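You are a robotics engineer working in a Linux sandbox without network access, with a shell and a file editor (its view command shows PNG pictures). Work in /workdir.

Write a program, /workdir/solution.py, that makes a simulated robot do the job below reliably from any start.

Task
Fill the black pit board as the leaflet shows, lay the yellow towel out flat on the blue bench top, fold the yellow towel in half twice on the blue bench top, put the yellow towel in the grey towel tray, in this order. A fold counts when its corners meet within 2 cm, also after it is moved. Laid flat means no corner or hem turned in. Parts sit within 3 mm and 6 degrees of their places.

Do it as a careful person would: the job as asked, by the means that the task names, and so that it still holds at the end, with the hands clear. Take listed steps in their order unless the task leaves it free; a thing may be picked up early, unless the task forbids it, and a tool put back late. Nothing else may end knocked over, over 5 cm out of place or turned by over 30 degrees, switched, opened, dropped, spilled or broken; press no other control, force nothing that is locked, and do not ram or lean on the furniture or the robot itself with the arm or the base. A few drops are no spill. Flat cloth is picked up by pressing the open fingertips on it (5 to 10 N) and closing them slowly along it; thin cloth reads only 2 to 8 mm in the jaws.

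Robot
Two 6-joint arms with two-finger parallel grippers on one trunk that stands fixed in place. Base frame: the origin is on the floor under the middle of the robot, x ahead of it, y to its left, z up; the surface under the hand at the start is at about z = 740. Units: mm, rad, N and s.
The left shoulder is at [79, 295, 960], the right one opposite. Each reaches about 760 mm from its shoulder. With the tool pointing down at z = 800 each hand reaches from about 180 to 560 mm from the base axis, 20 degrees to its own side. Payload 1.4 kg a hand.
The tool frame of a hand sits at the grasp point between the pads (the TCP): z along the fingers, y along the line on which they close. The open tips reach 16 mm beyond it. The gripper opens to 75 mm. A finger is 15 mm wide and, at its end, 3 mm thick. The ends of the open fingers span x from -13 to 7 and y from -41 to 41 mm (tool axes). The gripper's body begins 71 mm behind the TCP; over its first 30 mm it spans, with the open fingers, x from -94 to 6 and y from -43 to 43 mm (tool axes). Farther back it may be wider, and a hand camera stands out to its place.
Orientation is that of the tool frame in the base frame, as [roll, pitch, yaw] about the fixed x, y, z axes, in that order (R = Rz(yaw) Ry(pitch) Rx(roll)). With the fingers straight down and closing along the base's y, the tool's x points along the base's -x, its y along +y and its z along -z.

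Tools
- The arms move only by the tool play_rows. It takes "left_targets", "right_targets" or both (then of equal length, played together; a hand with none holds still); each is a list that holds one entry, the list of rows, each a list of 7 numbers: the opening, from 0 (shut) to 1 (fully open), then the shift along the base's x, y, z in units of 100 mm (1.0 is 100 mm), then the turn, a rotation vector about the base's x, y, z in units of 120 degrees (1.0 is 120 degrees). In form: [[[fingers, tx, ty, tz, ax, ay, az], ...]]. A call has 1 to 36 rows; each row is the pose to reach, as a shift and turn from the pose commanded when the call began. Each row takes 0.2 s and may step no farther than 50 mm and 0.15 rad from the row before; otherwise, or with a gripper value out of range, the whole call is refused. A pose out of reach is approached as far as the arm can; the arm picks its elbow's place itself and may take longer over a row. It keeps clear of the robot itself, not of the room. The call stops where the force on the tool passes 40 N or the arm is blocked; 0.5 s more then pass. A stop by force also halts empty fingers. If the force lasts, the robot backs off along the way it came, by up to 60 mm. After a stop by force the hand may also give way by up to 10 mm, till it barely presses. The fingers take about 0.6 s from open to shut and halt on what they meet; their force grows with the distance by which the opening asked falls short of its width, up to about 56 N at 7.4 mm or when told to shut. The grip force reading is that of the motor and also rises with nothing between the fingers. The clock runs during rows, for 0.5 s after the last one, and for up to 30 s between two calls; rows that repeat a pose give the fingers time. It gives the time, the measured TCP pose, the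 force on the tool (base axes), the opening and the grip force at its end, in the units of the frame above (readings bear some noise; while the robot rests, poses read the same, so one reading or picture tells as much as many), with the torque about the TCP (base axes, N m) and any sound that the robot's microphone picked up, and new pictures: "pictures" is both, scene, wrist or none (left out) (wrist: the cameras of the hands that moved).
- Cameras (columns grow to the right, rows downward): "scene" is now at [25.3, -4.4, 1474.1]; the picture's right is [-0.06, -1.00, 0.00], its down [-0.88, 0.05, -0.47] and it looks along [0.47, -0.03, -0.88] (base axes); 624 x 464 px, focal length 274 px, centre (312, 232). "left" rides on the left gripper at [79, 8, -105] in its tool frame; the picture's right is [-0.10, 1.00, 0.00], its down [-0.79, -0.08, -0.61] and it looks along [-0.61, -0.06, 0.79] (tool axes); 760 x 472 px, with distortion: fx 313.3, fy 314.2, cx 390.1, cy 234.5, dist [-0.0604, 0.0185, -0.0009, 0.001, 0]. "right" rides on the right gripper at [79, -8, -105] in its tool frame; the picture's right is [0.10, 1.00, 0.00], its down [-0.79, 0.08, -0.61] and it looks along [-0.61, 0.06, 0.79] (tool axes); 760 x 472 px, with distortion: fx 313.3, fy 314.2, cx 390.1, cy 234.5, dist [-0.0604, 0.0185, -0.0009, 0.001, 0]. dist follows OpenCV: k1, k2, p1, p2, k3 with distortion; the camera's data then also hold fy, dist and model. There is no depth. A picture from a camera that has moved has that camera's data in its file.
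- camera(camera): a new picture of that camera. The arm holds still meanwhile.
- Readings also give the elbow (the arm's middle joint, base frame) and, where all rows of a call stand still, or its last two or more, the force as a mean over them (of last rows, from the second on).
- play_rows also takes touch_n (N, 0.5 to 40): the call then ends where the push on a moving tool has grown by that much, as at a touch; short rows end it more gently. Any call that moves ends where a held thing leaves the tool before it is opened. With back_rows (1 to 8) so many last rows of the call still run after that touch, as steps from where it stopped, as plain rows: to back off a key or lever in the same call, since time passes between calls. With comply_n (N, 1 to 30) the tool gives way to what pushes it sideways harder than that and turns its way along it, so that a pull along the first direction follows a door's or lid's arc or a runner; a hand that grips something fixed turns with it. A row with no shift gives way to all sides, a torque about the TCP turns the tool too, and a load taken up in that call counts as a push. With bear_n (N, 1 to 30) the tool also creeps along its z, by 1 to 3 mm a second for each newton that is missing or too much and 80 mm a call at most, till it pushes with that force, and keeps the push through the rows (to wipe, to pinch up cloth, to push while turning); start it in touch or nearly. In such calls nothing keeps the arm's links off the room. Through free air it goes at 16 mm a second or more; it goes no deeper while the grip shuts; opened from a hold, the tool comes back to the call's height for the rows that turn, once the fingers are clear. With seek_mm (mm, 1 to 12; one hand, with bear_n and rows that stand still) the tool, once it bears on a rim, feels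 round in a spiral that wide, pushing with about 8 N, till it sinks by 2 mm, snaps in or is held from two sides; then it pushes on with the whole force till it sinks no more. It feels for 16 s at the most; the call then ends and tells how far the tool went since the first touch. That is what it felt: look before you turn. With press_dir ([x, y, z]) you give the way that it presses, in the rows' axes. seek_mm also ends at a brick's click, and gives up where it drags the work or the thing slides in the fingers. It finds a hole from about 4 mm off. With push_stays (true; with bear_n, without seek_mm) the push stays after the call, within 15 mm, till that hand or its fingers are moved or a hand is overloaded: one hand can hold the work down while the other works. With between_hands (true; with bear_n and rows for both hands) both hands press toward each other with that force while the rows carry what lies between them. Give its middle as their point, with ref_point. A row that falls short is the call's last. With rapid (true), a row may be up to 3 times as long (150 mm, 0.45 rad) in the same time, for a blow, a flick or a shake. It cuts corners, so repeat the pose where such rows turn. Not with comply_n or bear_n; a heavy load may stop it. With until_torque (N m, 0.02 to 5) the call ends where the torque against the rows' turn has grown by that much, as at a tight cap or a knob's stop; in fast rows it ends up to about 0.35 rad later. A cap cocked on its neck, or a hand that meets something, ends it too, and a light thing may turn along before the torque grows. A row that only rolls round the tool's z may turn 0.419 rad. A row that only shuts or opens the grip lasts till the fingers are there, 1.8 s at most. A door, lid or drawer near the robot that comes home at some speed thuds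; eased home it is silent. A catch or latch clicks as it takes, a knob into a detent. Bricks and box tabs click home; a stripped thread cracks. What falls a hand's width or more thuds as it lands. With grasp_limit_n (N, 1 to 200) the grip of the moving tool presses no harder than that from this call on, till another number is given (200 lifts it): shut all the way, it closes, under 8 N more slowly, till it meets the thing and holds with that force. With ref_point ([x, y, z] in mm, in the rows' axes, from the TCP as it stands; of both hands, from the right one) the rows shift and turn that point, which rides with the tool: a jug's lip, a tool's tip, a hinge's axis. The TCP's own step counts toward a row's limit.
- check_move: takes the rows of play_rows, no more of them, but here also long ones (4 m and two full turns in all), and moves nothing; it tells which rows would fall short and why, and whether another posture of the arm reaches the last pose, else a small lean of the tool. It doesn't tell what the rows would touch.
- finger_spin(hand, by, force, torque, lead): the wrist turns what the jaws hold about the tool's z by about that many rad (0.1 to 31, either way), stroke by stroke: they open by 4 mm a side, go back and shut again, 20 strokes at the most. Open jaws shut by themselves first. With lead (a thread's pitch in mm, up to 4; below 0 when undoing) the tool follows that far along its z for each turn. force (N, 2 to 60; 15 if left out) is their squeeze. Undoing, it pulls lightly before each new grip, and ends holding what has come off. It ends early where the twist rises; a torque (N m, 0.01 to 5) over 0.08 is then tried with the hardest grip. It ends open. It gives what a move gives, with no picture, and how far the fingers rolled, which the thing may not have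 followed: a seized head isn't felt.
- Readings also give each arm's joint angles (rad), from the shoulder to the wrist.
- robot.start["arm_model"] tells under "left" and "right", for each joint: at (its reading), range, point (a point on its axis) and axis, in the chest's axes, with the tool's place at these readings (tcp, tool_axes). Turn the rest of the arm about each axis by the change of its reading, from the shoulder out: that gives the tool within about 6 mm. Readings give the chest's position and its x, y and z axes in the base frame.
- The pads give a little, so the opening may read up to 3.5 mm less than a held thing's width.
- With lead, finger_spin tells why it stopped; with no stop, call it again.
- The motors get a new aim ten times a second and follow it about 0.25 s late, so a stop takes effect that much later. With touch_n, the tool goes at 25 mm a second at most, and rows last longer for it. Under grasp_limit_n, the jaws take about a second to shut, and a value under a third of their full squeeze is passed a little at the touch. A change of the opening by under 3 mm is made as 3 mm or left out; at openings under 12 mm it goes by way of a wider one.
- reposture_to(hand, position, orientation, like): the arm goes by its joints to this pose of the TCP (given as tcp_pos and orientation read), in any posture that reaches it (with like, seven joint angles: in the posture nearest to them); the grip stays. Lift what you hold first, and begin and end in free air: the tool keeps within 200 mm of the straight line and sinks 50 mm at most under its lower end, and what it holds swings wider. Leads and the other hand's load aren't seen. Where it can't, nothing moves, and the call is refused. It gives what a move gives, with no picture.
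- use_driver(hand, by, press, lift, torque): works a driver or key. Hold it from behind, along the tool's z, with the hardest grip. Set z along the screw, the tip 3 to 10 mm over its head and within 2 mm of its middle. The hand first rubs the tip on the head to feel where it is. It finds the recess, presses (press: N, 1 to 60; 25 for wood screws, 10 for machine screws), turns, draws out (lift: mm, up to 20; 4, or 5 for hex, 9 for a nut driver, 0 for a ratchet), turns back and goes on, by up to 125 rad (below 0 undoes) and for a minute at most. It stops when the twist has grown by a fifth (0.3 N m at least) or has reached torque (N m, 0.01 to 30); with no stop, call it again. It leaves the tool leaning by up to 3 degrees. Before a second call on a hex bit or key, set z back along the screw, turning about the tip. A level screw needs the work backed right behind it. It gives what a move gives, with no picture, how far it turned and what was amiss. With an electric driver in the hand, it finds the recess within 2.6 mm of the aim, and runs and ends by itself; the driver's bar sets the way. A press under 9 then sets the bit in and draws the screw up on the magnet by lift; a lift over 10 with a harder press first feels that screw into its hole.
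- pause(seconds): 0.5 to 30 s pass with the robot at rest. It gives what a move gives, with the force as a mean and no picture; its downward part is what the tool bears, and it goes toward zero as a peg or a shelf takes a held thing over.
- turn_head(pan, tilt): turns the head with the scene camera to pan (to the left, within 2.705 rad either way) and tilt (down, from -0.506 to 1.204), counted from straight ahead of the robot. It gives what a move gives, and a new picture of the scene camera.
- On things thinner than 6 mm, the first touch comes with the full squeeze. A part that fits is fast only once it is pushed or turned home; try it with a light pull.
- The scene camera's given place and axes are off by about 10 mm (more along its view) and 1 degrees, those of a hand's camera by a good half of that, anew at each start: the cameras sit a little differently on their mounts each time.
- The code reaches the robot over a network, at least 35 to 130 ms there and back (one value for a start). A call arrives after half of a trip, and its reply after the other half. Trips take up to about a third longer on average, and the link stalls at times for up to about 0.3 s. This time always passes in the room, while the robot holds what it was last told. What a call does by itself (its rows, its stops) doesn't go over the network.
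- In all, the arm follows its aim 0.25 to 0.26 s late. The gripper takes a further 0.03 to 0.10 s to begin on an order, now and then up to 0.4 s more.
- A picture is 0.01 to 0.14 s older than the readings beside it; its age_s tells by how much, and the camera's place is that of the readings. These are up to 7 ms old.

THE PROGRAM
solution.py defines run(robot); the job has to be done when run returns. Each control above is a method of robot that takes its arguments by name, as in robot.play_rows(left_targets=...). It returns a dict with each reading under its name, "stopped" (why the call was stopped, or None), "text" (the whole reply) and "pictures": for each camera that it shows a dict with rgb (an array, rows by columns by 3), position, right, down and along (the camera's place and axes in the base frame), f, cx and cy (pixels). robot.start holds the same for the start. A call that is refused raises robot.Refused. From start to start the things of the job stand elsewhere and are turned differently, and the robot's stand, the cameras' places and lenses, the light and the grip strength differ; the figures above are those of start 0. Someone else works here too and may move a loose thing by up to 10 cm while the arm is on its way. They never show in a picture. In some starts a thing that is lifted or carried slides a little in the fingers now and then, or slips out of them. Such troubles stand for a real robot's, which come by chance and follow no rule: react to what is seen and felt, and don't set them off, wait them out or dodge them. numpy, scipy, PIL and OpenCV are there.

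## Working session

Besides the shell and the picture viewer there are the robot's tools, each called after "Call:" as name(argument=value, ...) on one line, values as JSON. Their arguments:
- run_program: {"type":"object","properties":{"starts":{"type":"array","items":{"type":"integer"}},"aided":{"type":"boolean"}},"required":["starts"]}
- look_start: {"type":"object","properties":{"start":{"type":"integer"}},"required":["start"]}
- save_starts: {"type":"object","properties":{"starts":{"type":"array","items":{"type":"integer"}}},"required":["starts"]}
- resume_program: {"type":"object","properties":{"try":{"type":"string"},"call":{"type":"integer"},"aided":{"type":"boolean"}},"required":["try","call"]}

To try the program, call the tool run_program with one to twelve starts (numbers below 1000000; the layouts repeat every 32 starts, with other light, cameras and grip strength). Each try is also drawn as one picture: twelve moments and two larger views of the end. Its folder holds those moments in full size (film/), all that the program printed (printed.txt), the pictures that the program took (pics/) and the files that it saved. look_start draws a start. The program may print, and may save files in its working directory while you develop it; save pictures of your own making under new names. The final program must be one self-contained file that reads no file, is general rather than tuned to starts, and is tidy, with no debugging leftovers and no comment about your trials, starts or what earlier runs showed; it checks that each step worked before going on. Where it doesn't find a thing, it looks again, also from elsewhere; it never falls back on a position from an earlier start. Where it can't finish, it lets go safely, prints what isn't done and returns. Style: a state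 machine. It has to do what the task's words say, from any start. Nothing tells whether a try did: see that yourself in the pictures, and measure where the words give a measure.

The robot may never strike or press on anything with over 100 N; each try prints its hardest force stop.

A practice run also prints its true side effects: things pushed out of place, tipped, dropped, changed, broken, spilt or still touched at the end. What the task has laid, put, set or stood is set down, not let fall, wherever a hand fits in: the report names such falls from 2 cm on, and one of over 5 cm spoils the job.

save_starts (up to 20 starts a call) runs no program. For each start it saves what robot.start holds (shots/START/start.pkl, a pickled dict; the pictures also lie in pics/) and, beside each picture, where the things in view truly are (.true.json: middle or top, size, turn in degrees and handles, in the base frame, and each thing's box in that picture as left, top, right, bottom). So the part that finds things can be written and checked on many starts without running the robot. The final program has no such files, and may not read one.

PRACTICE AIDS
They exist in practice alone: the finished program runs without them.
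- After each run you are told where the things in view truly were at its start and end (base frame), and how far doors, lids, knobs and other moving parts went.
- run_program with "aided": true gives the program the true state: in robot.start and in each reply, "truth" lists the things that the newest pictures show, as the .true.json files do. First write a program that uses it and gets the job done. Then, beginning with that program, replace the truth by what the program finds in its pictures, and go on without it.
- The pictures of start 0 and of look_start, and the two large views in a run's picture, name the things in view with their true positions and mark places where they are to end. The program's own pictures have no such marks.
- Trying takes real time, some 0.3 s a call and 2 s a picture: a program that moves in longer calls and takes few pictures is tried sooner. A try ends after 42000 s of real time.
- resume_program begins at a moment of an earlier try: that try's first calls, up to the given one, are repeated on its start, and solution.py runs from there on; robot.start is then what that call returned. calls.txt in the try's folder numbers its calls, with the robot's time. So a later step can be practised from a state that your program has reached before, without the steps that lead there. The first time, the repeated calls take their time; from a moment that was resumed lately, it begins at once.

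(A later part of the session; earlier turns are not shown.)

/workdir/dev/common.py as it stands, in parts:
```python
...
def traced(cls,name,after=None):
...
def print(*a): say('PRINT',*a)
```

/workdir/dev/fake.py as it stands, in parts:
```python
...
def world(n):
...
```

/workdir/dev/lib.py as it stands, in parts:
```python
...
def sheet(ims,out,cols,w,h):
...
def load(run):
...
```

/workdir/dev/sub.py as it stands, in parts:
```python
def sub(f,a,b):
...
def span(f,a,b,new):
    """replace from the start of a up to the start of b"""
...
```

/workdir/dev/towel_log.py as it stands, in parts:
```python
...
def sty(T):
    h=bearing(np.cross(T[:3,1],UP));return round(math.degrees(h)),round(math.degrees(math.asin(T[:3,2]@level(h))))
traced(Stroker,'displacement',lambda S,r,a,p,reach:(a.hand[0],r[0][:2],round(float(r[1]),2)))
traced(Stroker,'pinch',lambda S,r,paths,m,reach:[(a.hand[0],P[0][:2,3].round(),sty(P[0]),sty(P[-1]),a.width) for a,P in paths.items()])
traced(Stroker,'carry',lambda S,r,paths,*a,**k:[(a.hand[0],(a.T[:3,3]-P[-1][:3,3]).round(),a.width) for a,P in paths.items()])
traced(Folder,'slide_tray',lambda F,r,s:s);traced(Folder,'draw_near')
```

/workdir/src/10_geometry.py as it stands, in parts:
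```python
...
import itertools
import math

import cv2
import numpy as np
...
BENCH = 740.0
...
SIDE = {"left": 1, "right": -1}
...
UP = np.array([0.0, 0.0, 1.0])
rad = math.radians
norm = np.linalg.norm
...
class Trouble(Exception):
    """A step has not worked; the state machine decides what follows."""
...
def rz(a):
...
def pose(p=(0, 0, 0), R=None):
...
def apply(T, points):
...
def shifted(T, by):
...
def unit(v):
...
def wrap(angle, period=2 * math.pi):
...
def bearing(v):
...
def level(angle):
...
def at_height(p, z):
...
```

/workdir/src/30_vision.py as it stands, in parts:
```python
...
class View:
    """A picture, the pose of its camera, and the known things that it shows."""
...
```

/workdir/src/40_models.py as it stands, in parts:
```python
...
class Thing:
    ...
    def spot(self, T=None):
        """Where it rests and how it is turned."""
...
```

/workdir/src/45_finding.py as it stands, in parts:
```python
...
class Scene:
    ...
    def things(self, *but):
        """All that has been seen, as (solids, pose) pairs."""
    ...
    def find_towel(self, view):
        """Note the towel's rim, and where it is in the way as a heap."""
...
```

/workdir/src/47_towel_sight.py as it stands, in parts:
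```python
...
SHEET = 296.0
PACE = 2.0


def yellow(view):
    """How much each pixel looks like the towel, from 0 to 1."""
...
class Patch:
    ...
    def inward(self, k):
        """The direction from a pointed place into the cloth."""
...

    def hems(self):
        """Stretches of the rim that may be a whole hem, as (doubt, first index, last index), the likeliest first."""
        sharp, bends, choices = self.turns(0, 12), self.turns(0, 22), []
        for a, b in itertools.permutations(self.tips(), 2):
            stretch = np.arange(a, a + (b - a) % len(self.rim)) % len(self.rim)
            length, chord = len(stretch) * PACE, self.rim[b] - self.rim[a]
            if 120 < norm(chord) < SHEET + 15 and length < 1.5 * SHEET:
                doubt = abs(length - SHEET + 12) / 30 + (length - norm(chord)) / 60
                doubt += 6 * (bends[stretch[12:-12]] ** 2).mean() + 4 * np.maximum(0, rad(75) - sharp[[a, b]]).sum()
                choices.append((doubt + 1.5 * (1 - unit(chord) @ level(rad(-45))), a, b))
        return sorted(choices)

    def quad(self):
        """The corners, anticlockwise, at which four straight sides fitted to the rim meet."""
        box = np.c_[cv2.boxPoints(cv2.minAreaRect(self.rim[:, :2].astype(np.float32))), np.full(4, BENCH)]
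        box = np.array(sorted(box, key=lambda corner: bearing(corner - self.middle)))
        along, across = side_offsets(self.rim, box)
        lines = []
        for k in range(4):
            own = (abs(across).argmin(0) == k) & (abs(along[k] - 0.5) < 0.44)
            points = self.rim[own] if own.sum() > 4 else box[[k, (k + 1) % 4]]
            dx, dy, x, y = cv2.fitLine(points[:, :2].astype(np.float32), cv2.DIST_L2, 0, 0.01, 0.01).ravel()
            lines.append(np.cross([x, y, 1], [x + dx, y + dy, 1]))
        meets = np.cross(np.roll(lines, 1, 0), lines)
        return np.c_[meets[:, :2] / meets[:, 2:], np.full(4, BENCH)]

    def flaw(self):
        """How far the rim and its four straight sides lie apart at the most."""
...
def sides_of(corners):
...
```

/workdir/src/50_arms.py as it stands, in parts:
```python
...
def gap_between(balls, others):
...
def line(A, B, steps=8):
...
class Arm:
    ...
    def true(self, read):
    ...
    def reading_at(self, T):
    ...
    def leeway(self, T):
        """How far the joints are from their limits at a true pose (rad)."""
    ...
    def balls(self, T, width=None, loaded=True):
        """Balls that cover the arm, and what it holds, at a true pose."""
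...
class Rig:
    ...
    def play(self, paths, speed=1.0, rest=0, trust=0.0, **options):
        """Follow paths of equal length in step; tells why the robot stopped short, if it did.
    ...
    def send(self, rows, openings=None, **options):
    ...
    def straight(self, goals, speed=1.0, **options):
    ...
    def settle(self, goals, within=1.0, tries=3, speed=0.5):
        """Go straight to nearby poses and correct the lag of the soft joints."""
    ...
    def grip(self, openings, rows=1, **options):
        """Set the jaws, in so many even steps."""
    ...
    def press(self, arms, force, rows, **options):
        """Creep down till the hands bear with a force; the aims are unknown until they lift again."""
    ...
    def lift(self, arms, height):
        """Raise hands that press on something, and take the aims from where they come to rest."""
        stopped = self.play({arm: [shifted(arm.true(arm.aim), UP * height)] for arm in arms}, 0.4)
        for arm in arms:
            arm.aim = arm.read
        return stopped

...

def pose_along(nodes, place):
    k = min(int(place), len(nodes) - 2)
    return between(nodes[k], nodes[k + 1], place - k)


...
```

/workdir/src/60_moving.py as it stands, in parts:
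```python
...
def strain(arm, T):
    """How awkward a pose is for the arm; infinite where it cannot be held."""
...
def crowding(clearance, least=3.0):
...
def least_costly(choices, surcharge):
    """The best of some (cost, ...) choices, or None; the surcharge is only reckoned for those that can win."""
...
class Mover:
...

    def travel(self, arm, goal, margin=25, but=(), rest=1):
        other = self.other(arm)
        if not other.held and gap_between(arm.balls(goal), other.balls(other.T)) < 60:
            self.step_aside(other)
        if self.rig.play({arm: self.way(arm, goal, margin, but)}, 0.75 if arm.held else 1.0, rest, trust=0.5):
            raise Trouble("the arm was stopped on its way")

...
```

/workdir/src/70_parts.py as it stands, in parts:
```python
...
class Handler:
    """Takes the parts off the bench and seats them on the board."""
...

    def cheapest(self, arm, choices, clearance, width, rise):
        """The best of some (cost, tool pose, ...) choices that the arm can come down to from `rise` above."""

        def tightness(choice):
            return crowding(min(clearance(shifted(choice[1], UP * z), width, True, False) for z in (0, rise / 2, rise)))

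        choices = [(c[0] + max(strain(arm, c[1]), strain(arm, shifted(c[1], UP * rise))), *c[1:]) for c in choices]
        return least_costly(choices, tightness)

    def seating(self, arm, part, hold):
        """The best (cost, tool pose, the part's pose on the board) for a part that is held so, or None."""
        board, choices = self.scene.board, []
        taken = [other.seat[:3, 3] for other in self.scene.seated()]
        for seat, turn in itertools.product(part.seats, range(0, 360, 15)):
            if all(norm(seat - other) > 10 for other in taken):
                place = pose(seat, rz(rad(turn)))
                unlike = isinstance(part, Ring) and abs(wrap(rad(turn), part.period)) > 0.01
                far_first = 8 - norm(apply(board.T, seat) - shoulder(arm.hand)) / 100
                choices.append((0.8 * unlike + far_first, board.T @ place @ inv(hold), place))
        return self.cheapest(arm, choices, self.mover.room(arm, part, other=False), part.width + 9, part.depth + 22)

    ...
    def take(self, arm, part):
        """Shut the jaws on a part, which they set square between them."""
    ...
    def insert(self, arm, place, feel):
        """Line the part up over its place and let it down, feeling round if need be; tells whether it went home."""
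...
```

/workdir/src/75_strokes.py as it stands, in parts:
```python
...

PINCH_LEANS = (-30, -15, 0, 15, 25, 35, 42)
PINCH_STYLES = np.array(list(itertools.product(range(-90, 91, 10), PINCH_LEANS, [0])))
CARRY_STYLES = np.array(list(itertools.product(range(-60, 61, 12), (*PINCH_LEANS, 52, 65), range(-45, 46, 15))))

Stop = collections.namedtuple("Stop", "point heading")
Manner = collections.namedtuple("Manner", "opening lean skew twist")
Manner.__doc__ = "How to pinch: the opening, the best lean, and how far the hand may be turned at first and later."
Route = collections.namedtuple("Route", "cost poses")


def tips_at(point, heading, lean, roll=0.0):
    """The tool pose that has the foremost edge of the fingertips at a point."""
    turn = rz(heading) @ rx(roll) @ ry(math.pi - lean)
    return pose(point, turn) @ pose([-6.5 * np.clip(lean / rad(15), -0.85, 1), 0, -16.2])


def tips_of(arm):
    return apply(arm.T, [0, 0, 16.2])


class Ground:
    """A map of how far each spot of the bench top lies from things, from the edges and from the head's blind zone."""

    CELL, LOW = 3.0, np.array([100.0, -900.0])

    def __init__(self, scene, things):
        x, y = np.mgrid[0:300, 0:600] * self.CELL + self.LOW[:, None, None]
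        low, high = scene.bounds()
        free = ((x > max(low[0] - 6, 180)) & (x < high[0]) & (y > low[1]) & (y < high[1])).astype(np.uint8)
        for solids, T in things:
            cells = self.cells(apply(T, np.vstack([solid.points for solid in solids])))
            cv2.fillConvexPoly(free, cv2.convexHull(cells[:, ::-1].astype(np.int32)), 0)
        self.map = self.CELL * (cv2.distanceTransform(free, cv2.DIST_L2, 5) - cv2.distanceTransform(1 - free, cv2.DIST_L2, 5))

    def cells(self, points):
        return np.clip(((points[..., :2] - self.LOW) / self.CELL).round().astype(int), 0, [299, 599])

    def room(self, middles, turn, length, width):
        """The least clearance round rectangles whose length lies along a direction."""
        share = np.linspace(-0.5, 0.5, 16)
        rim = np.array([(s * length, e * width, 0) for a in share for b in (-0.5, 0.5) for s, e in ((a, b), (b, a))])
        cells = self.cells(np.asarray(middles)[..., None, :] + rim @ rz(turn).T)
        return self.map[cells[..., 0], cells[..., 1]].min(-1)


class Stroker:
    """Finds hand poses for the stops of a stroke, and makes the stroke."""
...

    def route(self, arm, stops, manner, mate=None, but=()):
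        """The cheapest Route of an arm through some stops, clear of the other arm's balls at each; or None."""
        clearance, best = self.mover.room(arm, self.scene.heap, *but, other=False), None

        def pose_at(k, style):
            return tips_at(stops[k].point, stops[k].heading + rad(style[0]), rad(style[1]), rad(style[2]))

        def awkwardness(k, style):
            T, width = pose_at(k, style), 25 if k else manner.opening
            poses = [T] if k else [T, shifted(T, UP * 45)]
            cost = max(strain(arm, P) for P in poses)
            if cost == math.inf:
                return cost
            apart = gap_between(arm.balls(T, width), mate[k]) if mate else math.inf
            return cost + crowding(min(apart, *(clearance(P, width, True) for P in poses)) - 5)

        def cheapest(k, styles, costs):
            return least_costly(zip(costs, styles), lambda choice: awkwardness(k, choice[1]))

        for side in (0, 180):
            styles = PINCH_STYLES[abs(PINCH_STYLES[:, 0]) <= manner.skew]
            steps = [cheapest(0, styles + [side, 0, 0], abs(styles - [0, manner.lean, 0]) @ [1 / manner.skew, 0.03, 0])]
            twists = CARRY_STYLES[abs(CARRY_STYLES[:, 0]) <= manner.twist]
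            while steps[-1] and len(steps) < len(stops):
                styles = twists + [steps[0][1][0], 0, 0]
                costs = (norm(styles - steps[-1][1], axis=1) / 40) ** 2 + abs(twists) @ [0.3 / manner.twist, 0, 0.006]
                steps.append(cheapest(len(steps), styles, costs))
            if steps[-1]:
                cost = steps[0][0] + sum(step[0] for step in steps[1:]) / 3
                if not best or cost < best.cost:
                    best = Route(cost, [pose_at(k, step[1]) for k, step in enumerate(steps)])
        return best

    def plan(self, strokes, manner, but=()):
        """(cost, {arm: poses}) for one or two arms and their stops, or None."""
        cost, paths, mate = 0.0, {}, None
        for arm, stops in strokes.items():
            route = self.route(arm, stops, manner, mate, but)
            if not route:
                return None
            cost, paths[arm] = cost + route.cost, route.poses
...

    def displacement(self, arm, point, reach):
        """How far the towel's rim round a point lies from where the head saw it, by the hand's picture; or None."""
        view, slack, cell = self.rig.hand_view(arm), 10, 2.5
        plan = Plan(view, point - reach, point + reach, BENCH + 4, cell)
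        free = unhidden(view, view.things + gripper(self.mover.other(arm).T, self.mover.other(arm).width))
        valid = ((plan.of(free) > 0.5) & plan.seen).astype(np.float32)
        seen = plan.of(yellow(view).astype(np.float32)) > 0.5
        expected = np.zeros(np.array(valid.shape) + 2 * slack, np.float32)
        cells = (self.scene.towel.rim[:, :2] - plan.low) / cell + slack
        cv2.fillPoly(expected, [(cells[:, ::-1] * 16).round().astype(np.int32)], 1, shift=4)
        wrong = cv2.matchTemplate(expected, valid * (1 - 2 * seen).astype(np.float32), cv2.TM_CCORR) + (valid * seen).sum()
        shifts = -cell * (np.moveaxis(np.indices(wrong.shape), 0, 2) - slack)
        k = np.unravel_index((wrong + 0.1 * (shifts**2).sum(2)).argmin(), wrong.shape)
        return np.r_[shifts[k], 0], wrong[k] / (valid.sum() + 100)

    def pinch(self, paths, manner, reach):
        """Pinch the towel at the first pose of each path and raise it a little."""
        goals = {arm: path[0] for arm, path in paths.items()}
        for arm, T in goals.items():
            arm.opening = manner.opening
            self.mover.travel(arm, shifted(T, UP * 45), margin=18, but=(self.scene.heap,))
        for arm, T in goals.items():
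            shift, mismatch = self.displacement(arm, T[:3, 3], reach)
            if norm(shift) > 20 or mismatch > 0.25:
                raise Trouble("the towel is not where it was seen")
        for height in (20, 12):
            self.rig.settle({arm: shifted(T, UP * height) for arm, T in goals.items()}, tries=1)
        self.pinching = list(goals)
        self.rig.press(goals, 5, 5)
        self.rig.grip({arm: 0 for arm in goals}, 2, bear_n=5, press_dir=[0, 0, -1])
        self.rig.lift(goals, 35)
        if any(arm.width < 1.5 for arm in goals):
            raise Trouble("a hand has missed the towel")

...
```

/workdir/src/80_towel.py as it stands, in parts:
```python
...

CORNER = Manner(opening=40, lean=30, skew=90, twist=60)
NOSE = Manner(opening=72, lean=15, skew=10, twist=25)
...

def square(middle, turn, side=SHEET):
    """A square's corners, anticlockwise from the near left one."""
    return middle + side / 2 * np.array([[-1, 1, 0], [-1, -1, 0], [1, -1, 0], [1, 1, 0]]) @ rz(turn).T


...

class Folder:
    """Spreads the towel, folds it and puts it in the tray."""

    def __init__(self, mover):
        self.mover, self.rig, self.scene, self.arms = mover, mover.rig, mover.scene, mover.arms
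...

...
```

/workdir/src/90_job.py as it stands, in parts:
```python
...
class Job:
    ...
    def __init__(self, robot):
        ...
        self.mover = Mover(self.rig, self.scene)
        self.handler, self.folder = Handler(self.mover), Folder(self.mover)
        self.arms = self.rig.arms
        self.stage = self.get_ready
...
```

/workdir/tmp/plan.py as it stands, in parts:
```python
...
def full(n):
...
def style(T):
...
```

```bash
cd /workdir; cp -r src tmp/src_ctx6; python - <<'E'
import sys;sys.path.insert(0,'dev')
from sub import *
f='src/75_strokes.py'
span(f,'PINCH_LEANS = ','def tips_at','''PINCH_LEANS = (-30, -15, 0, 15, 25, 35, 42)
PINCH_STYLES = np.array(list(itertools.product(range(-20, 21, 10), PINCH_LEANS, [0])))
CARRY_STYLES = np.array(list(itertools.product(range(-60, 61, 12), (*PINCH_LEANS, 52, 65), range(-45, 46, 15))))
WITHDRAWAL = pose([0, 0, -45])

Stop = collections.namedtuple("Stop", "point heading roll", defaults=(0.0,))
Plan = collections.namedtuple("Plan", "cost paths")


class Manner(typing.NamedTuple):
    """How to make a stroke. Angles are in degrees."""

    opening: float
    lean: float
    bite: tuple  # the least and the most that the jaws may read with the right layers between them
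    release: float  # the opening for letting go
    skew: float = 0  # how far the hand may be turned off its heading for the pinch
    twist: float = 0  # and later on; with none, it also keeps its lean and takes the stops' rolls
    swept: float = 0  # for a scoop: the opening at the second stop, to which one finger sweeps along the bench


'''.replace('Plan = collections.namedtuple("Plan", "cost paths")','Route = collections.namedtuple("Route", "cost paths")'))
sub(f,'''class Ground:''','''def scoop(edge, outward, manner, rolls):
    """The first two stops for taking an edge: one finger pins the cloth, the other sweeps it up from outside."""

    def half_span(opening, roll):
        return opening / 2 * (UP * math.sin(roll) - outward * math.cos(roll))

    jaws = list(zip((manner.opening, manner.swept), np.radians(rolls)))
    pin = edge + 8 * outward + UP + 2 * half_span(*jaws[0])
    return [Stop(pin - half_span(opening, roll), bearing(outward) - math.pi / 2, -roll) for opening, roll in jaws]


def cheapest(routes):
    return min(filter(None, routes), key=lambda route: route[0], default=None)


class Ground:''')
span(f,'    def route(self','    def displacement','''    def route(self, arm, stops, manner, mate=None, but=()):
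        """The cheapest Route of an arm through some stops, clear of the other arm's balls at each; or None."""
        clearance = self.mover.room(arm, self.scene.heap, *but, other=False)

        def pose_at(k, style):
            point, heading, roll = stops[k]
            roll *= math.copysign(1, 90 - style[0])
            return tips_at(point, heading + rad(style[0]), rad(style[1]), roll + rad(style[2]))

        def awkwardness(k, style):
            T, width = pose_at(k, style), manner.release if k else manner.opening
            poses = [T] + [shifted(T, UP * 45)] * (k == 0) + [T @ WITHDRAWAL] * (k == len(stops) - 1)
            cost = max(strain(arm, P) for P in poses)
            if cost == math.inf:
                return cost
            apart = gap_between(arm.balls(T, width), mate[k]) if mate else math.inf
            cost += crowding(min(apart, *(clearance(P, width, True) for P in poses)) - 5)
            return cost / 3 if k else cost

        def steady(side):
            def whole(choice):
                if any(strain(arm, pose_at(k, choice[1])) == math.inf for k in range(len(stops))):
                    return math.inf
                return sum(awkwardness(k, choice[1]) for k in range(len(stops)))

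            best = least_costly([(0.03 * abs(lean - manner.lean), (side, lean, 0)) for lean in PINCH_LEANS], whole)
            return best and (best[0], [best[1]] * len(stops))

        def adapting(side):
            styles = PINCH_STYLES[abs(PINCH_STYLES[:, 0]) <= manner.skew]
            twists = CARRY_STYLES[abs(CARRY_STYLES[:, 0]) <= manner.twist]
            choices, steps = zip(abs(styles - [0, manner.lean, 0]) @ [0.05, 0.03, 0], styles + [side, 0, 0]), []
            while len(steps) < len(stops):
                steps.append(least_costly(choices, lambda choice: awkwardness(len(steps), choice[1])))
                if not steps[-1]:
                    return None
                styles = twists + [steps[0][1][0], 0, 0]
                changes = (norm(styles - steps[-1][1], axis=1) / 70) ** 2
                choices = zip(changes + abs(twists) @ [0.1 / manner.twist, 0, 0.002], styles)
            return sum(step[0] for step in steps), [step[1] for step in steps]

        best = cheapest(map(adapting if manner.twist else steady, (0, 180)))
        return best and Route(best[0], {arm: [pose_at(k, style) for k, style in enumerate(best[1])]})

    def plan(self, strokes, manner, but=()):
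        """The Route for one or two arms, each with some alternative lists of stops; or None."""
        cost, paths, mate = 0.0, {}, None
        for arm, alternatives in strokes.items():
            route = cheapest(self.route(arm, stops, manner, mate, but) for stops in alternatives)
            if not route:
                return None
            cost, paths = cost + route.cost, paths | route.paths
            mate = [arm.balls(T, manner.opening) for T in paths[arm]]
        return Route(cost, paths)

''')
span(f,'    def pinch(self',None,'''    def approach(self, goals, manner, reach):
        """Bring the open fingertips to just over their places, and see that the towel still lies there."""
        for k, (arm, T) in enumerate(goals.items()):
            arm.opening = manner.opening
            self.mover.travel(arm, shifted(T, UP * 45), margin=18, but=(self.scene.heap,), alone=k == 0)
        for arm, T in goals.items():
            shift, mismatch = self.displacement(arm, T[:3, 3], reach)
            if norm(shift) > 20 or mismatch > 0.25:
                raise Trouble("the towel is not where it was seen")
        for height in (20, 11):
            self.rig.settle({arm: shifted(T, UP * height) for arm, T in goals.items()}, tries=1)

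    def sweep_shut(self, arm, start, end, manner):
        """Close the jaws on the bench with one fingertip keeping its place."""
        lag = arm.true(arm.aim)[:3, 3] - start[:3, 3]
        rows = [arm.reading_at(shifted(T, lag)) for T in line(start, end, 7)]
        widths = np.linspace(manner.opening, manner.swept, 8)[1:]
        self.rig.send({arm: rows}, {arm: widths}, bear_n=5, press_dir=[0, 0, -1])
        arm.opening = manner.swept

    def pinch(self, paths, manner, reach):
        """Pinch the towel at the start of each path and raise it a little; gives the rest of the paths."""
        self.approach({arm: path[0] for arm, path in paths.items()}, manner, reach)
        self.pinching = list(paths)
        self.rig.press(paths, 5, 5)
        for arm, path in paths.items() if manner.swept else ():
            self.sweep_shut(arm, *path[:2], manner)
        self.rig.grip({arm: 0 for arm in paths}, 1 if manner.swept else 2, bear_n=5, press_dir=[0, 0, -1])
        self.rig.lift(paths, 35)
        if not all(manner.bite[0] < arm.width < manner.bite[1] for arm in paths):
            self.release(manner.opening)
            raise Trouble("a pinch has not taken the layers it should")
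        return {arm: path[2 if manner.swept else 1 :] for arm, path in paths.items()}

    def carry(self, paths, speed=0.4, rest=0):
        """Follow paths in step, by straight lines."""
        lines = {arm: [T for A, B in zip([arm.T] + path, path) for T in line(A, B, 4)] for arm, path in paths.items()}
        if self.rig.play(lines, speed, rest, trust=0.7) or any(arm.width < 1.5 for arm in paths):
            raise Trouble("the towel has slipped or caught on something")

    def release(self, opening):
        """Open the jaws and draw the fingers out of the cloth."""
        arms, self.pinching = self.pinching, []
        self.rig.grip({arm: opening for arm in arms}, 2)
        paths = {}
        for arm in arms:
            free = within_reach(arm, arm.T, shifted(arm.T @ WITHDRAWAL, UP * 5))
            paths[arm] = line(arm.T, free, 4) + line(free, within_reach(arm, free, shifted(free, UP * 40)), 4)
        self.rig.play(paths, 0.3, trust=1.0)
''')
sub('src/10_geometry.py','import math\n','import math\nimport typing\n')
sub('src/50_arms.py','''def pose_along(''','''def within_reach(arm, start, goal):
    """The last pose on the straight line to a goal that the arm can take."""
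    return [start, *itertools.takewhile(lambda T: arm.leeway(T) > -0.02, line(start, goal))][-1]


def pose_along(''')
sub('src/50_arms.py','''        stopped = self.play({arm: [shifted(arm.true(arm.aim), UP * height)] for arm in arms}, 0.4)
''','''        starts = {arm: arm.true(arm.aim) for arm in arms}
        stopped = self.play({arm: [within_reach(arm, T, shifted(T, UP * height))] for arm, T in starts.items()}, 0.4)
''')
sub('src/60_moving.py','''margin=25, but=(), rest=1):
        other = self.other(arm)
        if not other.held and''','''margin=25, but=(), rest=1, alone=True):
        """Go to a pose by a clear way; when the arm works alone, the other makes room for it."""
        other = self.other(arm)
        if alone and not other.held and''')
sub('src/70_parts.py','def cheapest(self,','def handiest(self,')
s=open('src/70_parts.py').read().replace('self.cheapest(','self.handiest(');open('src/70_parts.py','w').write(s)

f='src/47_towel_sight.py'
sub(f,'''    def hems(self):''','''    def holds(self, k):
        """The two Stops for pinching a pointed place: across the hem on either side of it."""
        stops = []
        for way in (1, -1):
            near, at, far = (self.rim[(k + way * steps) % len(self.rim)] for steps in (3, 8, 16))
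            along = unit(far - near)
            stops.append(Stop(at + 11 * way * np.cross(UP, along) + UP * 2, bearing(along)))
        return stops

    def hems(self):''')
sub(f,'''        """The corners, anticlockwise, at which four straight sides fitted to the rim meet."""''','''        """The corners, anticlockwise from the near left one, at which four straight sides fitted to the rim meet."""''')
sub(f,'''        return np.c_[meets[:, :2] / meets[:, 2:], np.full(4, BENCH)]
''','''        corners = np.c_[meets[:, :2] / meets[:, 2:], np.full(4, BENCH)]
        return np.roll(corners, -unit(sides_of(corners))[:, 1].argmin(), 0)
''')
sub(f,'''PACE = 2.0
''','''PACE = 2.0

Stop = collections.namedtuple("Stop", "point heading roll", defaults=(0.0,))
''')
sub('src/75_strokes.py','''Stop = collections.namedtuple("Stop", "point heading roll", defaults=(0.0,))
''','')

f='src/80_towel.py'
span(f,'CORNER = Manner','def square','''CORNER = Manner(opening=36, lean=30, bite=(1.5, 6.8), release=36, skew=20, twist=60)
MIDLINE = Manner(opening=40, lean=20, bite=(1.5, 6.8), release=24, skew=10, twist=12)
END = Manner(opening=44, lean=25, bite=(5.8, 12), release=26, swept=8)
STACK = Manner(opening=56, lean=15, bite=(6.5, 20), release=34, swept=16)
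WALL = Manner(opening=36, lean=10, bite=(0.8, 8), release=24, twist=6)

# Paths of the fingertips, as (distance still to go, height), on which hanging cloth is drawn out without tucking under.
SHEET_LAYING = ((340, 298), (290, 272), (200, 200), (90, 95), (25, 32), (0, 14))
STRIP_LAYING = ((225, 165), (175, 143), (130, 128), (85, 98), (45, 55), (20, 20), (0, 14))
STACK_LAYING = ((125, 175), (92, 139), (42, 99), (8, 54), (0, 28))

Place = collections.namedtuple("Place", "cost middle turn")


''')
span(f,'class Folder:',None,'''def is_strip(towel):
    sides = norm(sides_of(towel.quad()), axis=1) - np.array([1, 0.5, 1, 0.5]) * SHEET
    return 0.48 < towel.area / SHEET**2 < 0.535 and towel.flaw() < 13 and abs(sides).max() < 16


def is_stack(towel):
    sides = norm(sides_of(towel.quad()), axis=1)
    return 0.245 < towel.area / SHEET**2 < 0.3 and towel.flaw() < 14 and 135 < sides.min() < sides.max() < 172


class Folder:
    """Plans the two folds and the way into the tray.

    The first fold leaves a strip with its open side towards the robot. The second carries one end of the strip over
    to the other: to the left for the way 1, to the right for -1. The stack is then taken by that open side, where
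    the jaws keep its four layers from shifting.
    """

    def __init__(self, stroker):
        self.stroker, self.scene, self.arms = stroker, stroker.scene, stroker.arms

    def first_fold(self, sheet, setback, way):
        """The Route for lifting the sheet by its midline and laying it down, its hems so far behind the near one."""
        strokes, share = {}, 45 / SHEET
        for hand, (near, far) in (("left", (0, 3)), ("right", (1, 2))):
            start, end = ((1 - share) * sheet[k] + share * sheet[k ^ 1] for k in (near, far))
            ahead = unit(end - start)
            middle, goal = (start + end) / 2 - 1.8 * way * SIDE[hand] * ahead, start + (setback + 131) * ahead
            points = [middle + s * ahead + UP * z for s, z in ((0, 0), (-45, 95), (-90, 165))]
            points += [goal - s * ahead + UP * z for s, z in STRIP_LAYING]
            strokes[self.arms[hand]] = [[Stop(point + UP * 2, bearing(ahead) + math.pi / 2) for point in points]]
        return self.stroker.plan(strokes, MIDLINE)

    def second_fold(self, strip, way):
        """The Route for carrying one end of the strip over onto the other."""
        lead, other = ((strip[1] + strip[2]) / 2, (strip[0] + strip[3]) / 2)[::way]
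        along = unit(other - lead)
        stops = scoop(lead, -along, END, (9, 9))
        start, goal = at_height(stops[1].point, BENCH), other - 27 * along
        for angle in np.radians([35, 70, 110, 145, 180]):
            point = start + (goal - start) * (1 - math.cos(angle)) / 2 + UP * (7 + 100 * math.sin(angle) + 4.5 * angle)
            stops.append(Stop(point, stops[0].heading, min(rad(55), 0.4 * angle)))
        return cheapest(self.stroker.plan({arm: [stops]}, END) for arm in self.arms.values())

    def stowing(self, stack, way):
        """The Route for lifting the stack by its open side, near its corners, and laying it into the tray."""
        corner, nose = stack[:2][::way]
        outward = unit(np.cross(sides_of(stack)[0], UP))
        taking = scoop(corner + 57 * unit(nose - corner), outward, STACK, (15, 32))
        start, choices = at_height(taking[1].point, BENCH), []
        taking += [Stop(start - s * outward + UP * z, taking[0].heading, rad(-42)) for s, z in ((0, 75), (45, 140))]
        middle, turn = self.scene.tray.spot()
        for quarter, askew, roll in itertools.product((-1, 0, 1), (0, -15, 15), (50, 63, 38)):
            swing = wrap(turn - bearing(outward), math.pi / 2) + quarter * math.pi / 2 + rad(askew)
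            goal, heading = middle + rz(swing) @ (start - stack.mean(0)), taking[0].heading + swing
            laying = [Stop(goal - s * rz(swing) @ outward + UP * z, heading, rad(-roll)) for s, z in STACK_LAYING]
            halfway = at_height((taking[-1].point + laying[0].point) / 2, BENCH + 185)
            stops = taking + [Stop(halfway, heading - swing / 2, rad(-roll))] + laying
            choices += [(abs(swing) + abs(askew) / 30 + abs(roll - 50) / 25, {arm: [stops]}) for arm in self.arms.values()]
        return self.stroker.best_plan(choices, STACK)

    def finishing(self, strip, way):
        """What the second fold and the way into the tray cost together."""
        fold, middle = self.second_fold(strip, way), (strip + strip[[1, 0, 3, 2]]) / 2
        kept = np.array([1, 0, 0, 1])[:, None] == (way > 0)
        stow = fold and self.stowing(np.where(kept, strip, middle), way)
        return fold.cost + stow.cost if stow else math.inf

    def scheme(self, sheet):
        """The best (cost, setback, way) for folding a sheet that lies flat, or None."""
        ahead, choices = unit(sheet[3] + sheet[2] - sheet[1] - sheet[0]), []
        for setback, way in itertools.product((0, 37, 74, 111, 148), (-1, 1)):
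            hems = (sheet[0] + sheet[1]) / 2 + setback * ahead
            choices.append((abs(hems[0] - 350) / 50 + 0.3 * (way > 0), setback, way))

        def effort(choice):
            _, setback, way = choice
            later = self.finishing(sheet[[0, 1, 1, 0]] + np.outer([0, 0, 150, 150], ahead) + setback * ahead, way)
            first = later < math.inf and self.first_fold(sheet, setback, way)
            return (first.cost + later) / 3 if first else math.inf

        return least_costly(choices, effort)


class Spreader:
    """Makes room for the towel and lays it out flat."""

    def __init__(self, folder):
        self.folder, self.stroker, self.scene, self.arms = folder, folder.stroker, folder.scene, folder.arms
        self.mover, self.rig = self.stroker.mover, self.stroker.rig

    def places(self):
        """Places with room for the spread towel, the best first."""
        ground, found, distinct = Ground(self.scene, self.scene.things(self.scene.heap)), [], []
        middles = np.array([[x, y, BENCH] for x in range(345, 500, 10) for y in range(-250, 251, 10)], float)
        for turn in np.radians(range(-30, 31, 10)):
            room = ground.room(middles, turn, SHEET, SHEET)
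            runway = ground.room(middles + 50 * level(turn), turn, SHEET, SHEET)
            costs = abs(middles - [400, 0, BENCH]) @ [0.01, 0.006, 0] + abs(turn) * 2
            costs += np.maximum(0, 35 - room) / 10 + np.maximum(0, 10 - runway) / 40
            found += [Place(cost, middle, turn) for cost, middle in zip(costs[room > 14], middles[room > 14])]
        for place in sorted(found, key=lambda place: place.cost):
            unlike = (norm(place.middle - other.middle) + 100 * abs(place.turn - other.turn) for other in distinct)
            if len(distinct) < 6 and all(difference > 35 for difference in unlike):
                distinct.append(place)
        return distinct

    def choose_place(self):
        """The best place from which the arms can also fold the towel and put it away, or None."""
        best = least_costly(self.places(), lambda place: (self.folder.scheme(square(*place[1:])) or [math.inf])[0] / 2)
        return best and Place(*best)

    def make_room(self):
        """The best place for the spread towel, and the shift by which the tray has to make way for that."""
        tray, choices = self.scene.tray, []
        home, others = tray.T, Ground(self.scene, self.scene.things(tray))
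        try:
            for shift in [np.array([x, y, 0.0]) for x in (0, 30, 60, -60, -120) for y in range(0, -121, -30)]:
                tray.T = shifted(home, shift)
                if not shift.any() or others.room(*tray.spot(), 226, 216) > 0:
                    effort = 2.5 * shift.any() + abs(shift) @ [0.02, 0.008, 0]
                    choices += [(place.cost + effort, shift) for place in self.places()[:1]]
            for _, shift in sorted(choices, key=lambda choice: choice[0]):
                tray.T = home
                if not shift.any() or self.tray_slide(shift):
                    tray.T = shifted(home, shift)
                    place = self.choose_place()
                    if place:
                        return place, shift
        finally:
            tray.T = home
        raise Trouble("there is no room to spread the towel")

    def tray_slide(self, shift):
        """The Route for sliding the tray by one of its walls, or None."""
        (middle, turn), choices = self.scene.tray.spot(), []
        for k, half in enumerate((111.5, 106.5, 111.5, 106.5)):
            outward = turn + k * math.pi / 2
            point = middle + half * level(outward) + UP * 9
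            stops = [Stop(point + share * shift, outward + math.pi / 2) for share in (0, 0.5, 1)]
            choices += [(0, {arm: [stops]}) for arm in self.arms.values()]
        return self.stroker.best_plan(choices, WALL, (self.scene.tray,))

    def slide_tray(self, shift):
        """Take the tray by a wall and slide it over the bench."""
        route = self.tray_slide(shift)
        if not route:
            raise Trouble("the tray is out of reach")
        ((arm, path),) = route.paths.items()
        arm.opening = WALL.opening
        self.mover.travel(arm, shifted(path[0], UP * 45), margin=20)
        for height in (22, 6, 0):
            self.rig.settle({arm: shifted(path[0], UP * height)}, tries=1, speed=0.3)
        self.stroker.pinching = [arm]
        self.rig.grip({arm: 0})
        if arm.width > WALL.bite[0]:
            self.rig.straight({arm: shifted(arm.true(arm.aim), shift)}, 0.25, rest=1)
        self.stroker.release(WALL.release)

    def spreading(self, left, right, place):
        """The Route for taking two tips of the rim, letting the towel hang and drawing it out on its place."""
        towel = self.scene.towel
        points = [towel.rim[k] + 20 * towel.inward(k) + UP * 2 for k in (left, right)]
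        start, chord = np.mean(points, axis=0), points[1] - points[0]
        swing, taut = wrap(place.turn - math.pi / 2 - bearing(chord)), SHEET / 2 - 20
        near = place.middle - (SHEET / 2 - 20) * level(place.turn)
        laying = [near + back * level(place.turn) + UP * z for back, z in SHEET_LAYING]
        half = min(norm(chord) / 2, taut)
        keys = [(start + UP * 110, 0, half)]
        keys += [(at_height((start + laying[0]) / 2, BENCH + 230), swing / 2, (half + taut) / 2 - 8)]
        keys += [(middle, swing, taut) for middle in laying]
        strokes = {}
        for hand, k in (("left", left), ("right", right)):
            across = SIDE[hand] * -unit(chord)
            strokes[self.arms[hand]] = [
                [hold] + [Stop(m + h * rz(a) @ across, hold.heading + a) for m, a, h in keys] for hold in towel.holds(k)
            ]
        route = abs(swing) < rad(125) and self.stroker.plan(strokes, CORNER)
        return route and Route(route.cost + abs(swing), route.paths)

    def spread(self, place):
        """Lay the towel out by two corners of a hem; tells whether any were within reach."""
        hems = self.scene.towel.hems()
        for doubt, a, b in hems[:4]:
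            route = doubt < hems[0][0] + 1.5 and cheapest(self.spreading(*ends, place) for ends in ((a, b), (b, a)))
            if route:
                paths = self.stroker.pinch(route.paths, CORNER, 45)
                self.stroker.carry({arm: path[:3] for arm, path in paths.items()}, 0.6, rest=2)
                self.stroker.carry({arm: path[3:] for arm, path in paths.items()}, 0.5)
                self.stroker.release(CORNER.release)
                return True
        return False

    def drag(self, tips, goals):
        """Pull the towel by one of some (cost, index) tips of its rim to one of some points, the first if it can."""
        towel, choices = self.scene.towel, []
        for (cost, k), (rank, goal) in itertools.product(tips, enumerate(goals)):
            strokes, pull = [], unit(goal - towel.rim[k])
            swing = np.clip(wrap(bearing(-pull) - bearing(towel.inward(k))), -1, 1)
            for hold in towel.holds(k):
                points = hold.point + UP * 45, (hold.point + goal) / 2 + UP * 55, goal - 35 * pull + UP * 22, goal + UP * 14
                strokes.append([hold] + [Stop(p, hold.heading + s * swing) for p, s in zip(points, (0, 0.6, 1, 1))])
            choices += [(cost + rank / 2, {arm: strokes}) for arm in self.arms.values()]
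        route = self.stroker.best_plan(choices, CORNER)
        if not route:
            raise Trouble("the towel is out of reach")
        self.stroker.carry(self.stroker.pinch(route.paths, CORNER, 45), 0.5)
        self.stroker.release(CORNER.release)

    def draw_near(self, place):
        """Pull the towel by a hem's nearer end to the near side of its place."""
        towel = self.scene.towel
        ends = [min(hem[1:], key=lambda k: towel.rim[k, 0]) for hem in towel.hems()[:1]]
        tips = [(norm(towel.rim[k] - place.middle + [150, 0, 0]) / 50 + 8 * (k not in ends), k) for k in towel.tips()]
        self.drag(tips, [place.middle + rz(place.turn) @ [-115, y, 0] for y in (70, 30, -10)])
''')
sub('src/75_strokes.py','''    def displacement(''','''    def best_plan(self, choices, manner, but=()):
        """The Route for the best of some (cost, strokes) choices, or None."""
        best = None
        for cost, strokes in sorted(choices, key=lambda choice: choice[0]):
            route = (not best or cost < best.cost) and self.plan(strokes, manner, but)
            best = cheapest([best, route and Route(cost + route.cost, route.paths)])
        return best

    def displacement(''')
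sub('src/90_job.py','''        self.handler, self.folder = Handler(self.mover), Folder(self.mover)
''','''        self.handler, self.stroker = Handler(self.mover), Stroker(self.mover)
        self.folder = Folder(self.stroker)
        self.spreader = Spreader(self.folder)
''')
sub('dev/towel_log.py',"traced(Folder,'slide_tray',lambda F,r,s:s);traced(Folder,'draw_near')","traced(Spreader,'slide_tray',lambda F,r,s:s);traced(Spreader,'draw_near')")
sub('dev/towel_log.py',"sty(P[0]),sty(P[-1]),a.width)","sty(P[0]),sty(P[-1]),a.width,(tips_of(a)-apply(P[1 if m.swept else 0],[0,0,16.2])).round())")
sub('dev/towel_log.py',"math.asin(T[:3,2]@level(h))))","math.asin(T[:3,2]@level(h)))),round(math.degrees(math.asin(T[2,1])))")
E
cat tmp/plan.py; cat dev/lib.py | head -50
```

```text
exec(open('/workdir/dev/fake.py').read());exec(open('/workdir/dev/lab_fold.py').read())
H=pickle.load(open('/workdir/tmp/heaps.pkl','rb'));METHOD[1]=sys.argv[1][0];METHOD[2]=sys.argv[1][1]
def full(n):
    M=world(n);S=M.scene;used=[]
    for p in S.parts:
        s=[q for q in p.seats if not any(norm(q-u)<1 for u in used)][0];used.append(s);p.seat=pose(s)
    if S.tray.T is None: S.tray.T=S.tray.at({13:[600,-480],29:[560,-480],9:[640,-280],20:[705,-289]}[n],0)
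    p,t,pk,T=max([h for k,h in H.items() if k%32==n],key=lambda h:h[2]);S.find_towel(View(p,T))
    S.towel.rim+= [*(np.array(t['own_corners'][1][:2])-S.towel.rim[cdist(S.towel.rim[:,:2],[t['own_corners'][1][:2]]).argmin(),:2]),0]
    return M
def style(T):
    h=bearing(np.cross(T[:3,1],UP));return round(math.degrees(h)),round(math.degrees(math.asin(T[:3,2]@level(h))))
if __name__=='__main__':
  for n in map(int,sys.argv[2:] or range(32)):
    M=full(n);F=Folder(M);t0=time.time()
    try: place,shift=F.make_room()
    except Trouble as e: print(n,e);continue
    M.scene.tray.T=shifted(M.scene.tray.T,shift);t1=time.time()-t0
    q=square(place.middle,place.turn);p=F.plan_fold(q,1);_,a,b=M.scene.towel.hems()[0];s=F.plan_spread(a,b,place)
    print(n,'%.0fs'%t1,'%.1f'%place.cost,place.middle[:2].astype(int),round(math.degrees(place.turn)),shift[:2].astype(int) if shift.any() else '','fold %.1f'%p[0],p[2],[style(P[0]) for P in p[1].values()],'spread',s and ('%.1f'%s[0],[style(P[i]) for P in s[1].values() for i in (0,-1)]))
import glob, pickle, json, time, os, sys
for _f in sorted(glob.glob('/workdir/src/[0-9]*.py')):
    exec(compile(open(_f).read(), _f, 'exec'))
np.set_printoptions(precision=2, suppress=True, linewidth=170)
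def given(pic): return pose(pic['position'], Rotation.from_matrix(np.array([pic['right'],pic['down'],pic['along']]).T).as_matrix())
def read_pose(d,h): return pose(d[h+'_tcp_pos'],Rotation.from_euler('xyz',d[h+'_orientation']).as_matrix())
def draw(view, fits, scale=2, crop=True):
    im=cv2.resize(view.rgb[...,::-1].astype(np.uint8),None,fx=scale,fy=scale,interpolation=cv2.INTER_CUBIC); allp=[]
    for f in fits:
        for v,o,uv,cl in f.edges:
            if v is not view: continue
            pr=v.project(apply(f.T,o.points)); ok=(abs(((pr-uv)*o.normal).sum(1))<1.2)&(cl>0); allp.append(pr)
            for p,k in zip(pr,ok): cv2.circle(im,tuple(np.round(((p+.5)*scale-.5)*4).astype(int).tolist()),4,(0,255,0) if k else (255,0,255),-1,cv2.LINE_AA,2)
    if crop and allp and len(np.vstack(allp)):
        a=np.vstack(allp);lo=np.maximum((a.min(0)-15)*scale,0).astype(int);hi=((a.max(0)+15)*scale).astype(int);im=im[lo[1]:hi[1],lo[0]:hi[0]]
    return im[::-1,::-1].copy() if view.size[0]==760 else im
def sheet(ims,out,cols,w,h):
    rows=-(-len(ims)//cols);M=np.zeros((rows*h,cols*w,3),np.uint8)
    for k,i in enumerate(ims):
        s=min(w/i.shape[1],h/i.shape[0]);i=cv2.resize(i,(max(1,int(i.shape[1]*s)),max(1,int(i.shape[0]*s))),interpolation=cv2.INTER_AREA if s<1 else cv2.INTER_CUBIC)
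        M[k//cols*h:k//cols*h+i.shape[0],k%cols*w:k%cols*w+i.shape[1]]=i
    cv2.imwrite(out,M)
def hull_dist(view,solid_pts,T,uv_flat):
    l=apply(inv(view.T)@T,solid_pts);f=l[:,:2]/l[:,2:]*view.focal[0]
    r=cv2.convexHull(f.astype(np.float32),returnPoints=False).ravel();a=f[r];n=unit(np.roll(a,-1,0)-a)[:,::-1]*[1,-1]
    return (uv_flat@n.T-(a*n).sum(1)).max(1)
def flat_of(view,uv):
    l=view.rays(uv)@view.T[:3,:3];return l[:,:2]/l[:,2:]*view.focal[0]
def finger_solids(w): return [Solid(p.points+[0,s*w/2,0],BLACK) for s in (1,-1) for p in FINGERS[s]]+PALM
def mount_of(h,pics):
    """camera pose in the tool frame from pictures of equal opening"""
    V=[View(p,CAMERA_MOUNT[h]) for p,w in pics];S=finger_solids(pics[0][1])
    G=[pose(-CAMERA_MOUNT[h][:3,2]*d) for d in range(-30,36,5)]
    T0=max((slide(v,S,G,50,behind=ANY_BACKDROP)[0] for v in V[:3]),key=lambda a:a[0])[1]
    f=Fit(V,S,pose(T0[:3,3]),[8,8,10,.3,.3,.3],prior=np.eye(4),reaches=(12,8,5,3,2),behind=ANY_BACKDROP)
    return inv(f.T)@CAMERA_MOUNT[h],f
def load(run):
    L=[]
    with open(glob.glob(f'/workdir/runs/{run}')[0]+'/log.pkl','rb') as f:
        while True:
            try: L.append(pickle.load(f))
            except EOFError: return L
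def track(run,h,lo,hi):
    """integrated command vs reading"""
    L=load(run);s=int(run.split('start')[1])%32;C=None
    for n,(c,k,r,st) in enumerate(L,1):
        if h+'_tcp_pos' not in r: continue
        rd=read_pose(r,h)
        if C is None: C=read_pose(pickle.load(open(f'/workdir/shots/{s}/start.pkl','rb')),h)
        rows=k.get(h+'_targets',[[]])[0];step=np.zeros(3)
```

```bash
cd /workdir; cat > tmp/plan.py <<'E'
exec(open('/workdir/dev/fake.py').read())
H=pickle.load(open('/workdir/tmp/heaps.pkl','rb'))
def full(n):
    M=world(n);S=M.scene;used=[]
    for p in S.parts:
        s=[q for q in p.seats if not any(norm(q-u)<1 for u in used)][0];used.append(s);p.seat=pose(s)
    if S.tray.T is None: S.tray.T=S.tray.at({13:[600,-480],29:[560,-480],9:[640,-280],20:[705,-289]}[n],0)
    p,t,pk,T=max([h for k,h in H.items() if k%32==n],key=lambda h:h[2]);S.find_towel(View(p,T))
    S.towel.rim+= [*(np.array(t['own_corners'][1][:2])-S.towel.rim[cdist(S.towel.rim[:,:2],[t['own_corners'][1][:2]]).argmin(),:2]),0]
    return M
def style(T):
    h=bearing(np.cross(T[:3,1],UP));return round(math.degrees(h)),round(math.degrees(math.asin(T[:3,2]@level(h)))),round(math.degrees(math.asin(T[2,1])))
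def brief(r): return r and '%.1f '%r.cost+' '.join(a.hand[0]+str(style(P[0]))+str(style(P[-1])) for a,P in r.paths.items()).replace(', ',',')
if __name__=='__main__':
  for n in map(int,sys.argv[1:] or range(32)):
    M=full(n);F=Folder(Stroker(M));P=Spreader(F);t0=time.time()
    try: place,shift=P.make_room()
    except Trouble as e: print(n,e,'%.0fs'%(time.time()-t0));continue
    M.scene.tray.T=shifted(M.scene.tray.T,shift);t1=time.time()-t0
    q=square(place.middle,place.turn);c,sb,way=F.scheme(q);ahead=level(place.turn);strip=q[[0,1,1,0]]+np.outer([0,0,150,150],ahead)+sb*ahead
    stack=np.where(np.array([1,0,0,1])[:,None]==(way>0),strip,(strip+strip[[1,0,3,2]])/2)
    _,a,b=M.scene.towel.hems()[0];s=P.spreading(a,b,place)
    print(n,'%.0fs'%t1,place.middle[:2].astype(int),round(math.degrees(place.turn)),shift[:2].astype(int) if shift.any() else '',sb,way,'|1: %.1f'%F.first_fold(q,sb,way).cost,'|2:',brief(F.second_fold(strip,way)),'|3:',brief(F.stowing(stack,way)),'|s',s and '%.1f'%s.cost,flush=True)
E
(timeout 550 python tmp/plan.py $(seq 0 15) > tmp/p0.txt 2>&1 &) ; timeout 550 python tmp/plan.py $(seq 16 31) > tmp/p1.txt 2>&1; sleep 20; cat tmp/p0.txt tmp/p1.txt
```

```text
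0 1s [405 -40] 0 [   0 -120] 74 -1 |1: 0.3 |2: 1.2 r(0,35,-9)(0,35,55) |3: 0.7 r(90,15,-15)(77,15,-38) |s 3.7
1 1s [465  40] 0  37 1 |1: 0.3 |2: 0.5 l(0,42,9)(0,42,-55) |3: 0.6 r(90,15,-15)(91,15,-38) |s None
2 2s [ 395 -210] 0 [  0 -90] 111 -1 |1: 0.6 |2: 0.0 r(0,25,-9)(0,25,55) |3: 1.1 r(-90,15,15)(-99,15,50) |s 4.4
3 2s [365  70] 0  148 1 |1: 0.3 |2: 0.5 l(0,42,9)(0,42,-55) |3: 1.7 r(90,25,-15)(106,25,-38) |s 5.6
4 1s [425 -60] 0  74 -1 |1: 0.3 |2: 0.4 r(0,35,-9)(0,35,55) |3: 0.8 r(90,15,-15)(72,15,-38) |s 8.4
5 1s [465 -40] 0  0 -1 |1: 0.3 |2: 0.4 r(0,35,-9)(0,35,55) |3: 0.6 r(90,15,-15)(93,15,-38) |s None
6 1s [405  30] 0  74 1 |1: 0.3 |2: 1.0 l(0,35,9)(0,35,-55) |3: 0.6 r(90,15,-15)(95,15,-38) |s None
7 2s [375 -60] 0 [  30 -120] 111 -1 |1: 0.3 |2: 0.3 r(0,35,-9)(0,35,55) |3: 1.4 r(90,15,-15)(31,15,-50) |s 3.8
8 3s [395 -50] 0  111 -1 |1: 0.5 |2: 0.8 r(0,42,-9)(0,42,55) |3: 1.2 r(90,15,-15)(94,15,-38) |s 6.4
9 1s [425  20] 0  74 1 |1: 0.3 |2: 1.2 l(0,42,9)(0,42,-55) |3: 0.4 r(90,15,-15)(90,15,-50) |s None
10 3s [395 -50] 0  111 -1 |1: 0.4 |2: 0.5 r(0,42,-9)(0,42,55) |3: 1.3 r(90,15,-15)(72,15,-38) |s 4.2
11 4s [385 -40] 0  111 -1 |1: 0.3 |2: 0.5 r(0,42,-9)(0,42,55) |3: 1.5 r(90,0,-15)(92,0,-38) |s 5.1
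12 1s [425 -10] 0 [  0 -60] 74 -1 |1: 0.3 |2: 1.7 r(0,42,-9)(0,42,55) |3: 1.0 r(90,15,-15)(93,15,-38) |s 4.1
13 1s [ 425 -190] 0  74 -1 |1: 1.0 |2: 0.3 r(0,35,-9)(0,35,55) |3: 0.5 r(-90,15,15)(-90,15,50) |s 5.9
14 1s [425 -90] 0 [  0 -60] 74 -1 |1: 0.3 |2: 0.3 r(0,35,-9)(0,35,55) |3: 0.7 r(90,15,-15)(88,15,-50) |s 3.9
15 6s [395 -60] 0  111 -1 |1: 0.3 |2: 0.5 r(0,35,-9)(0,35,55) |3: 1.6 r(90,0,-15)(93,0,-38) |s 4.4
16 1s [ 465 -110] 0  37 -1 |1: 0.4 |2: 0.0 r(0,25,-9)(0,25,55) |3: 1.6 r(90,0,-15)(93,0,-50) |s None
17 2s [ 395 -160] 0 [  0 -90] 74 -1 |1: 0.4 |2: 0.5 r(0,42,-9)(0,42,55) |3: 1.0 r(-90,15,15)(-101,15,38) |s 3.6
18 1s [425 -70] 0  74 -1 |1: 0.3 |2: 0.3 r(0,35,-9)(0,35,55) |3: 0.8 r(90,15,-15)(70,15,-38) |s None
19 2s [395   0] 0 [  0 -60] 111 -1 |1: 0.3 |2: 3.0 r(0,42,-9)(0,42,55) |3: 0.7 r(90,15,-15)(95,15,-38) |s None
20 5s [495   0] 10  0 -1 |1: 0.4 |2: 0.5 r(10,42,-9)(10,42,55) |3: 3.1 r(100,42,-15)(15,42,-50) |s 4.2
21 2s [355  10] 0  74 1 |1: 0.3 |2: 3.8 l(0,25,9)(0,25,-55) |3: 3.5 r(90,42,-15)(80,42,-38) |s 5.9
22 2s [385 -10] -10 [  0 -90] 74 1 |1: 0.3 |2: 0.9 l(-10,42,9)(-10,42,-55) |3: 0.5 r(80,15,-15)(83,15,-38) |s 4.4
23 2s [375   0] 0  111 -1 |1: 0.3 |2: 2.7 r(0,42,-9)(0,42,55) |3: 1.0 r(90,15,-15)(60,15,-38) |s 5.5
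24 1s [425 180] 0  74 -1 |1: 0.4 |2: 0.9 l(0,42,-9)(0,42,55) |3: 0.8 r(90,15,-15)(73,15,-38) |s None
25 2s [395 -20] 0 [   0 -120] 74 -1 |1: 0.3 |2: 1.4 r(0,35,-9)(0,35,55) |3: 1.1 r(90,0,-15)(97,0,-38) |s 4.4
26 3s [ 375 -250] -10 [  0 -90] 111 -1 |1: 2.8 |2: 1.6 r(-10,25,-9)(-10,25,55) |3: 1.1 r(-100,15,15)(-83,15,38) |s 6.4
27 1s [425 210] 0  74 -1 |1: 0.7 |2: 0.5 l(0,42,-9)(0,42,55) |3: 0.7 r(90,15,-15)(94,15,-50) |s None
28 1s [ 395 -170] 0  111 -1 |1: 0.4 |2: 0.5 r(0,25,-9)(0,25,55) |3: 0.7 r(-90,15,15)(-75,15,38) |s 4.6
29 3s [ 395 -170] 0  111 -1 |1: 0.4 |2: 0.5 r(0,25,-9)(0,25,55) |3: 0.4 r(-90,15,15)(-90,15,50) |s 4.1
30 1s [405 120] 0  74 1 |1: 0.3 |2: 0.0 l(0,25,9)(0,25,-55) |3: 1.5 r(90,35,-15)(104,35,-38) |s None
31 1s [ 415 -100] 0  74 -1 |1: 0.3 |2: 0.3 r(0,35,-9)(0,35,55) |3: 0.6 r(90,15,-15)(85,15,-38) |s None
```

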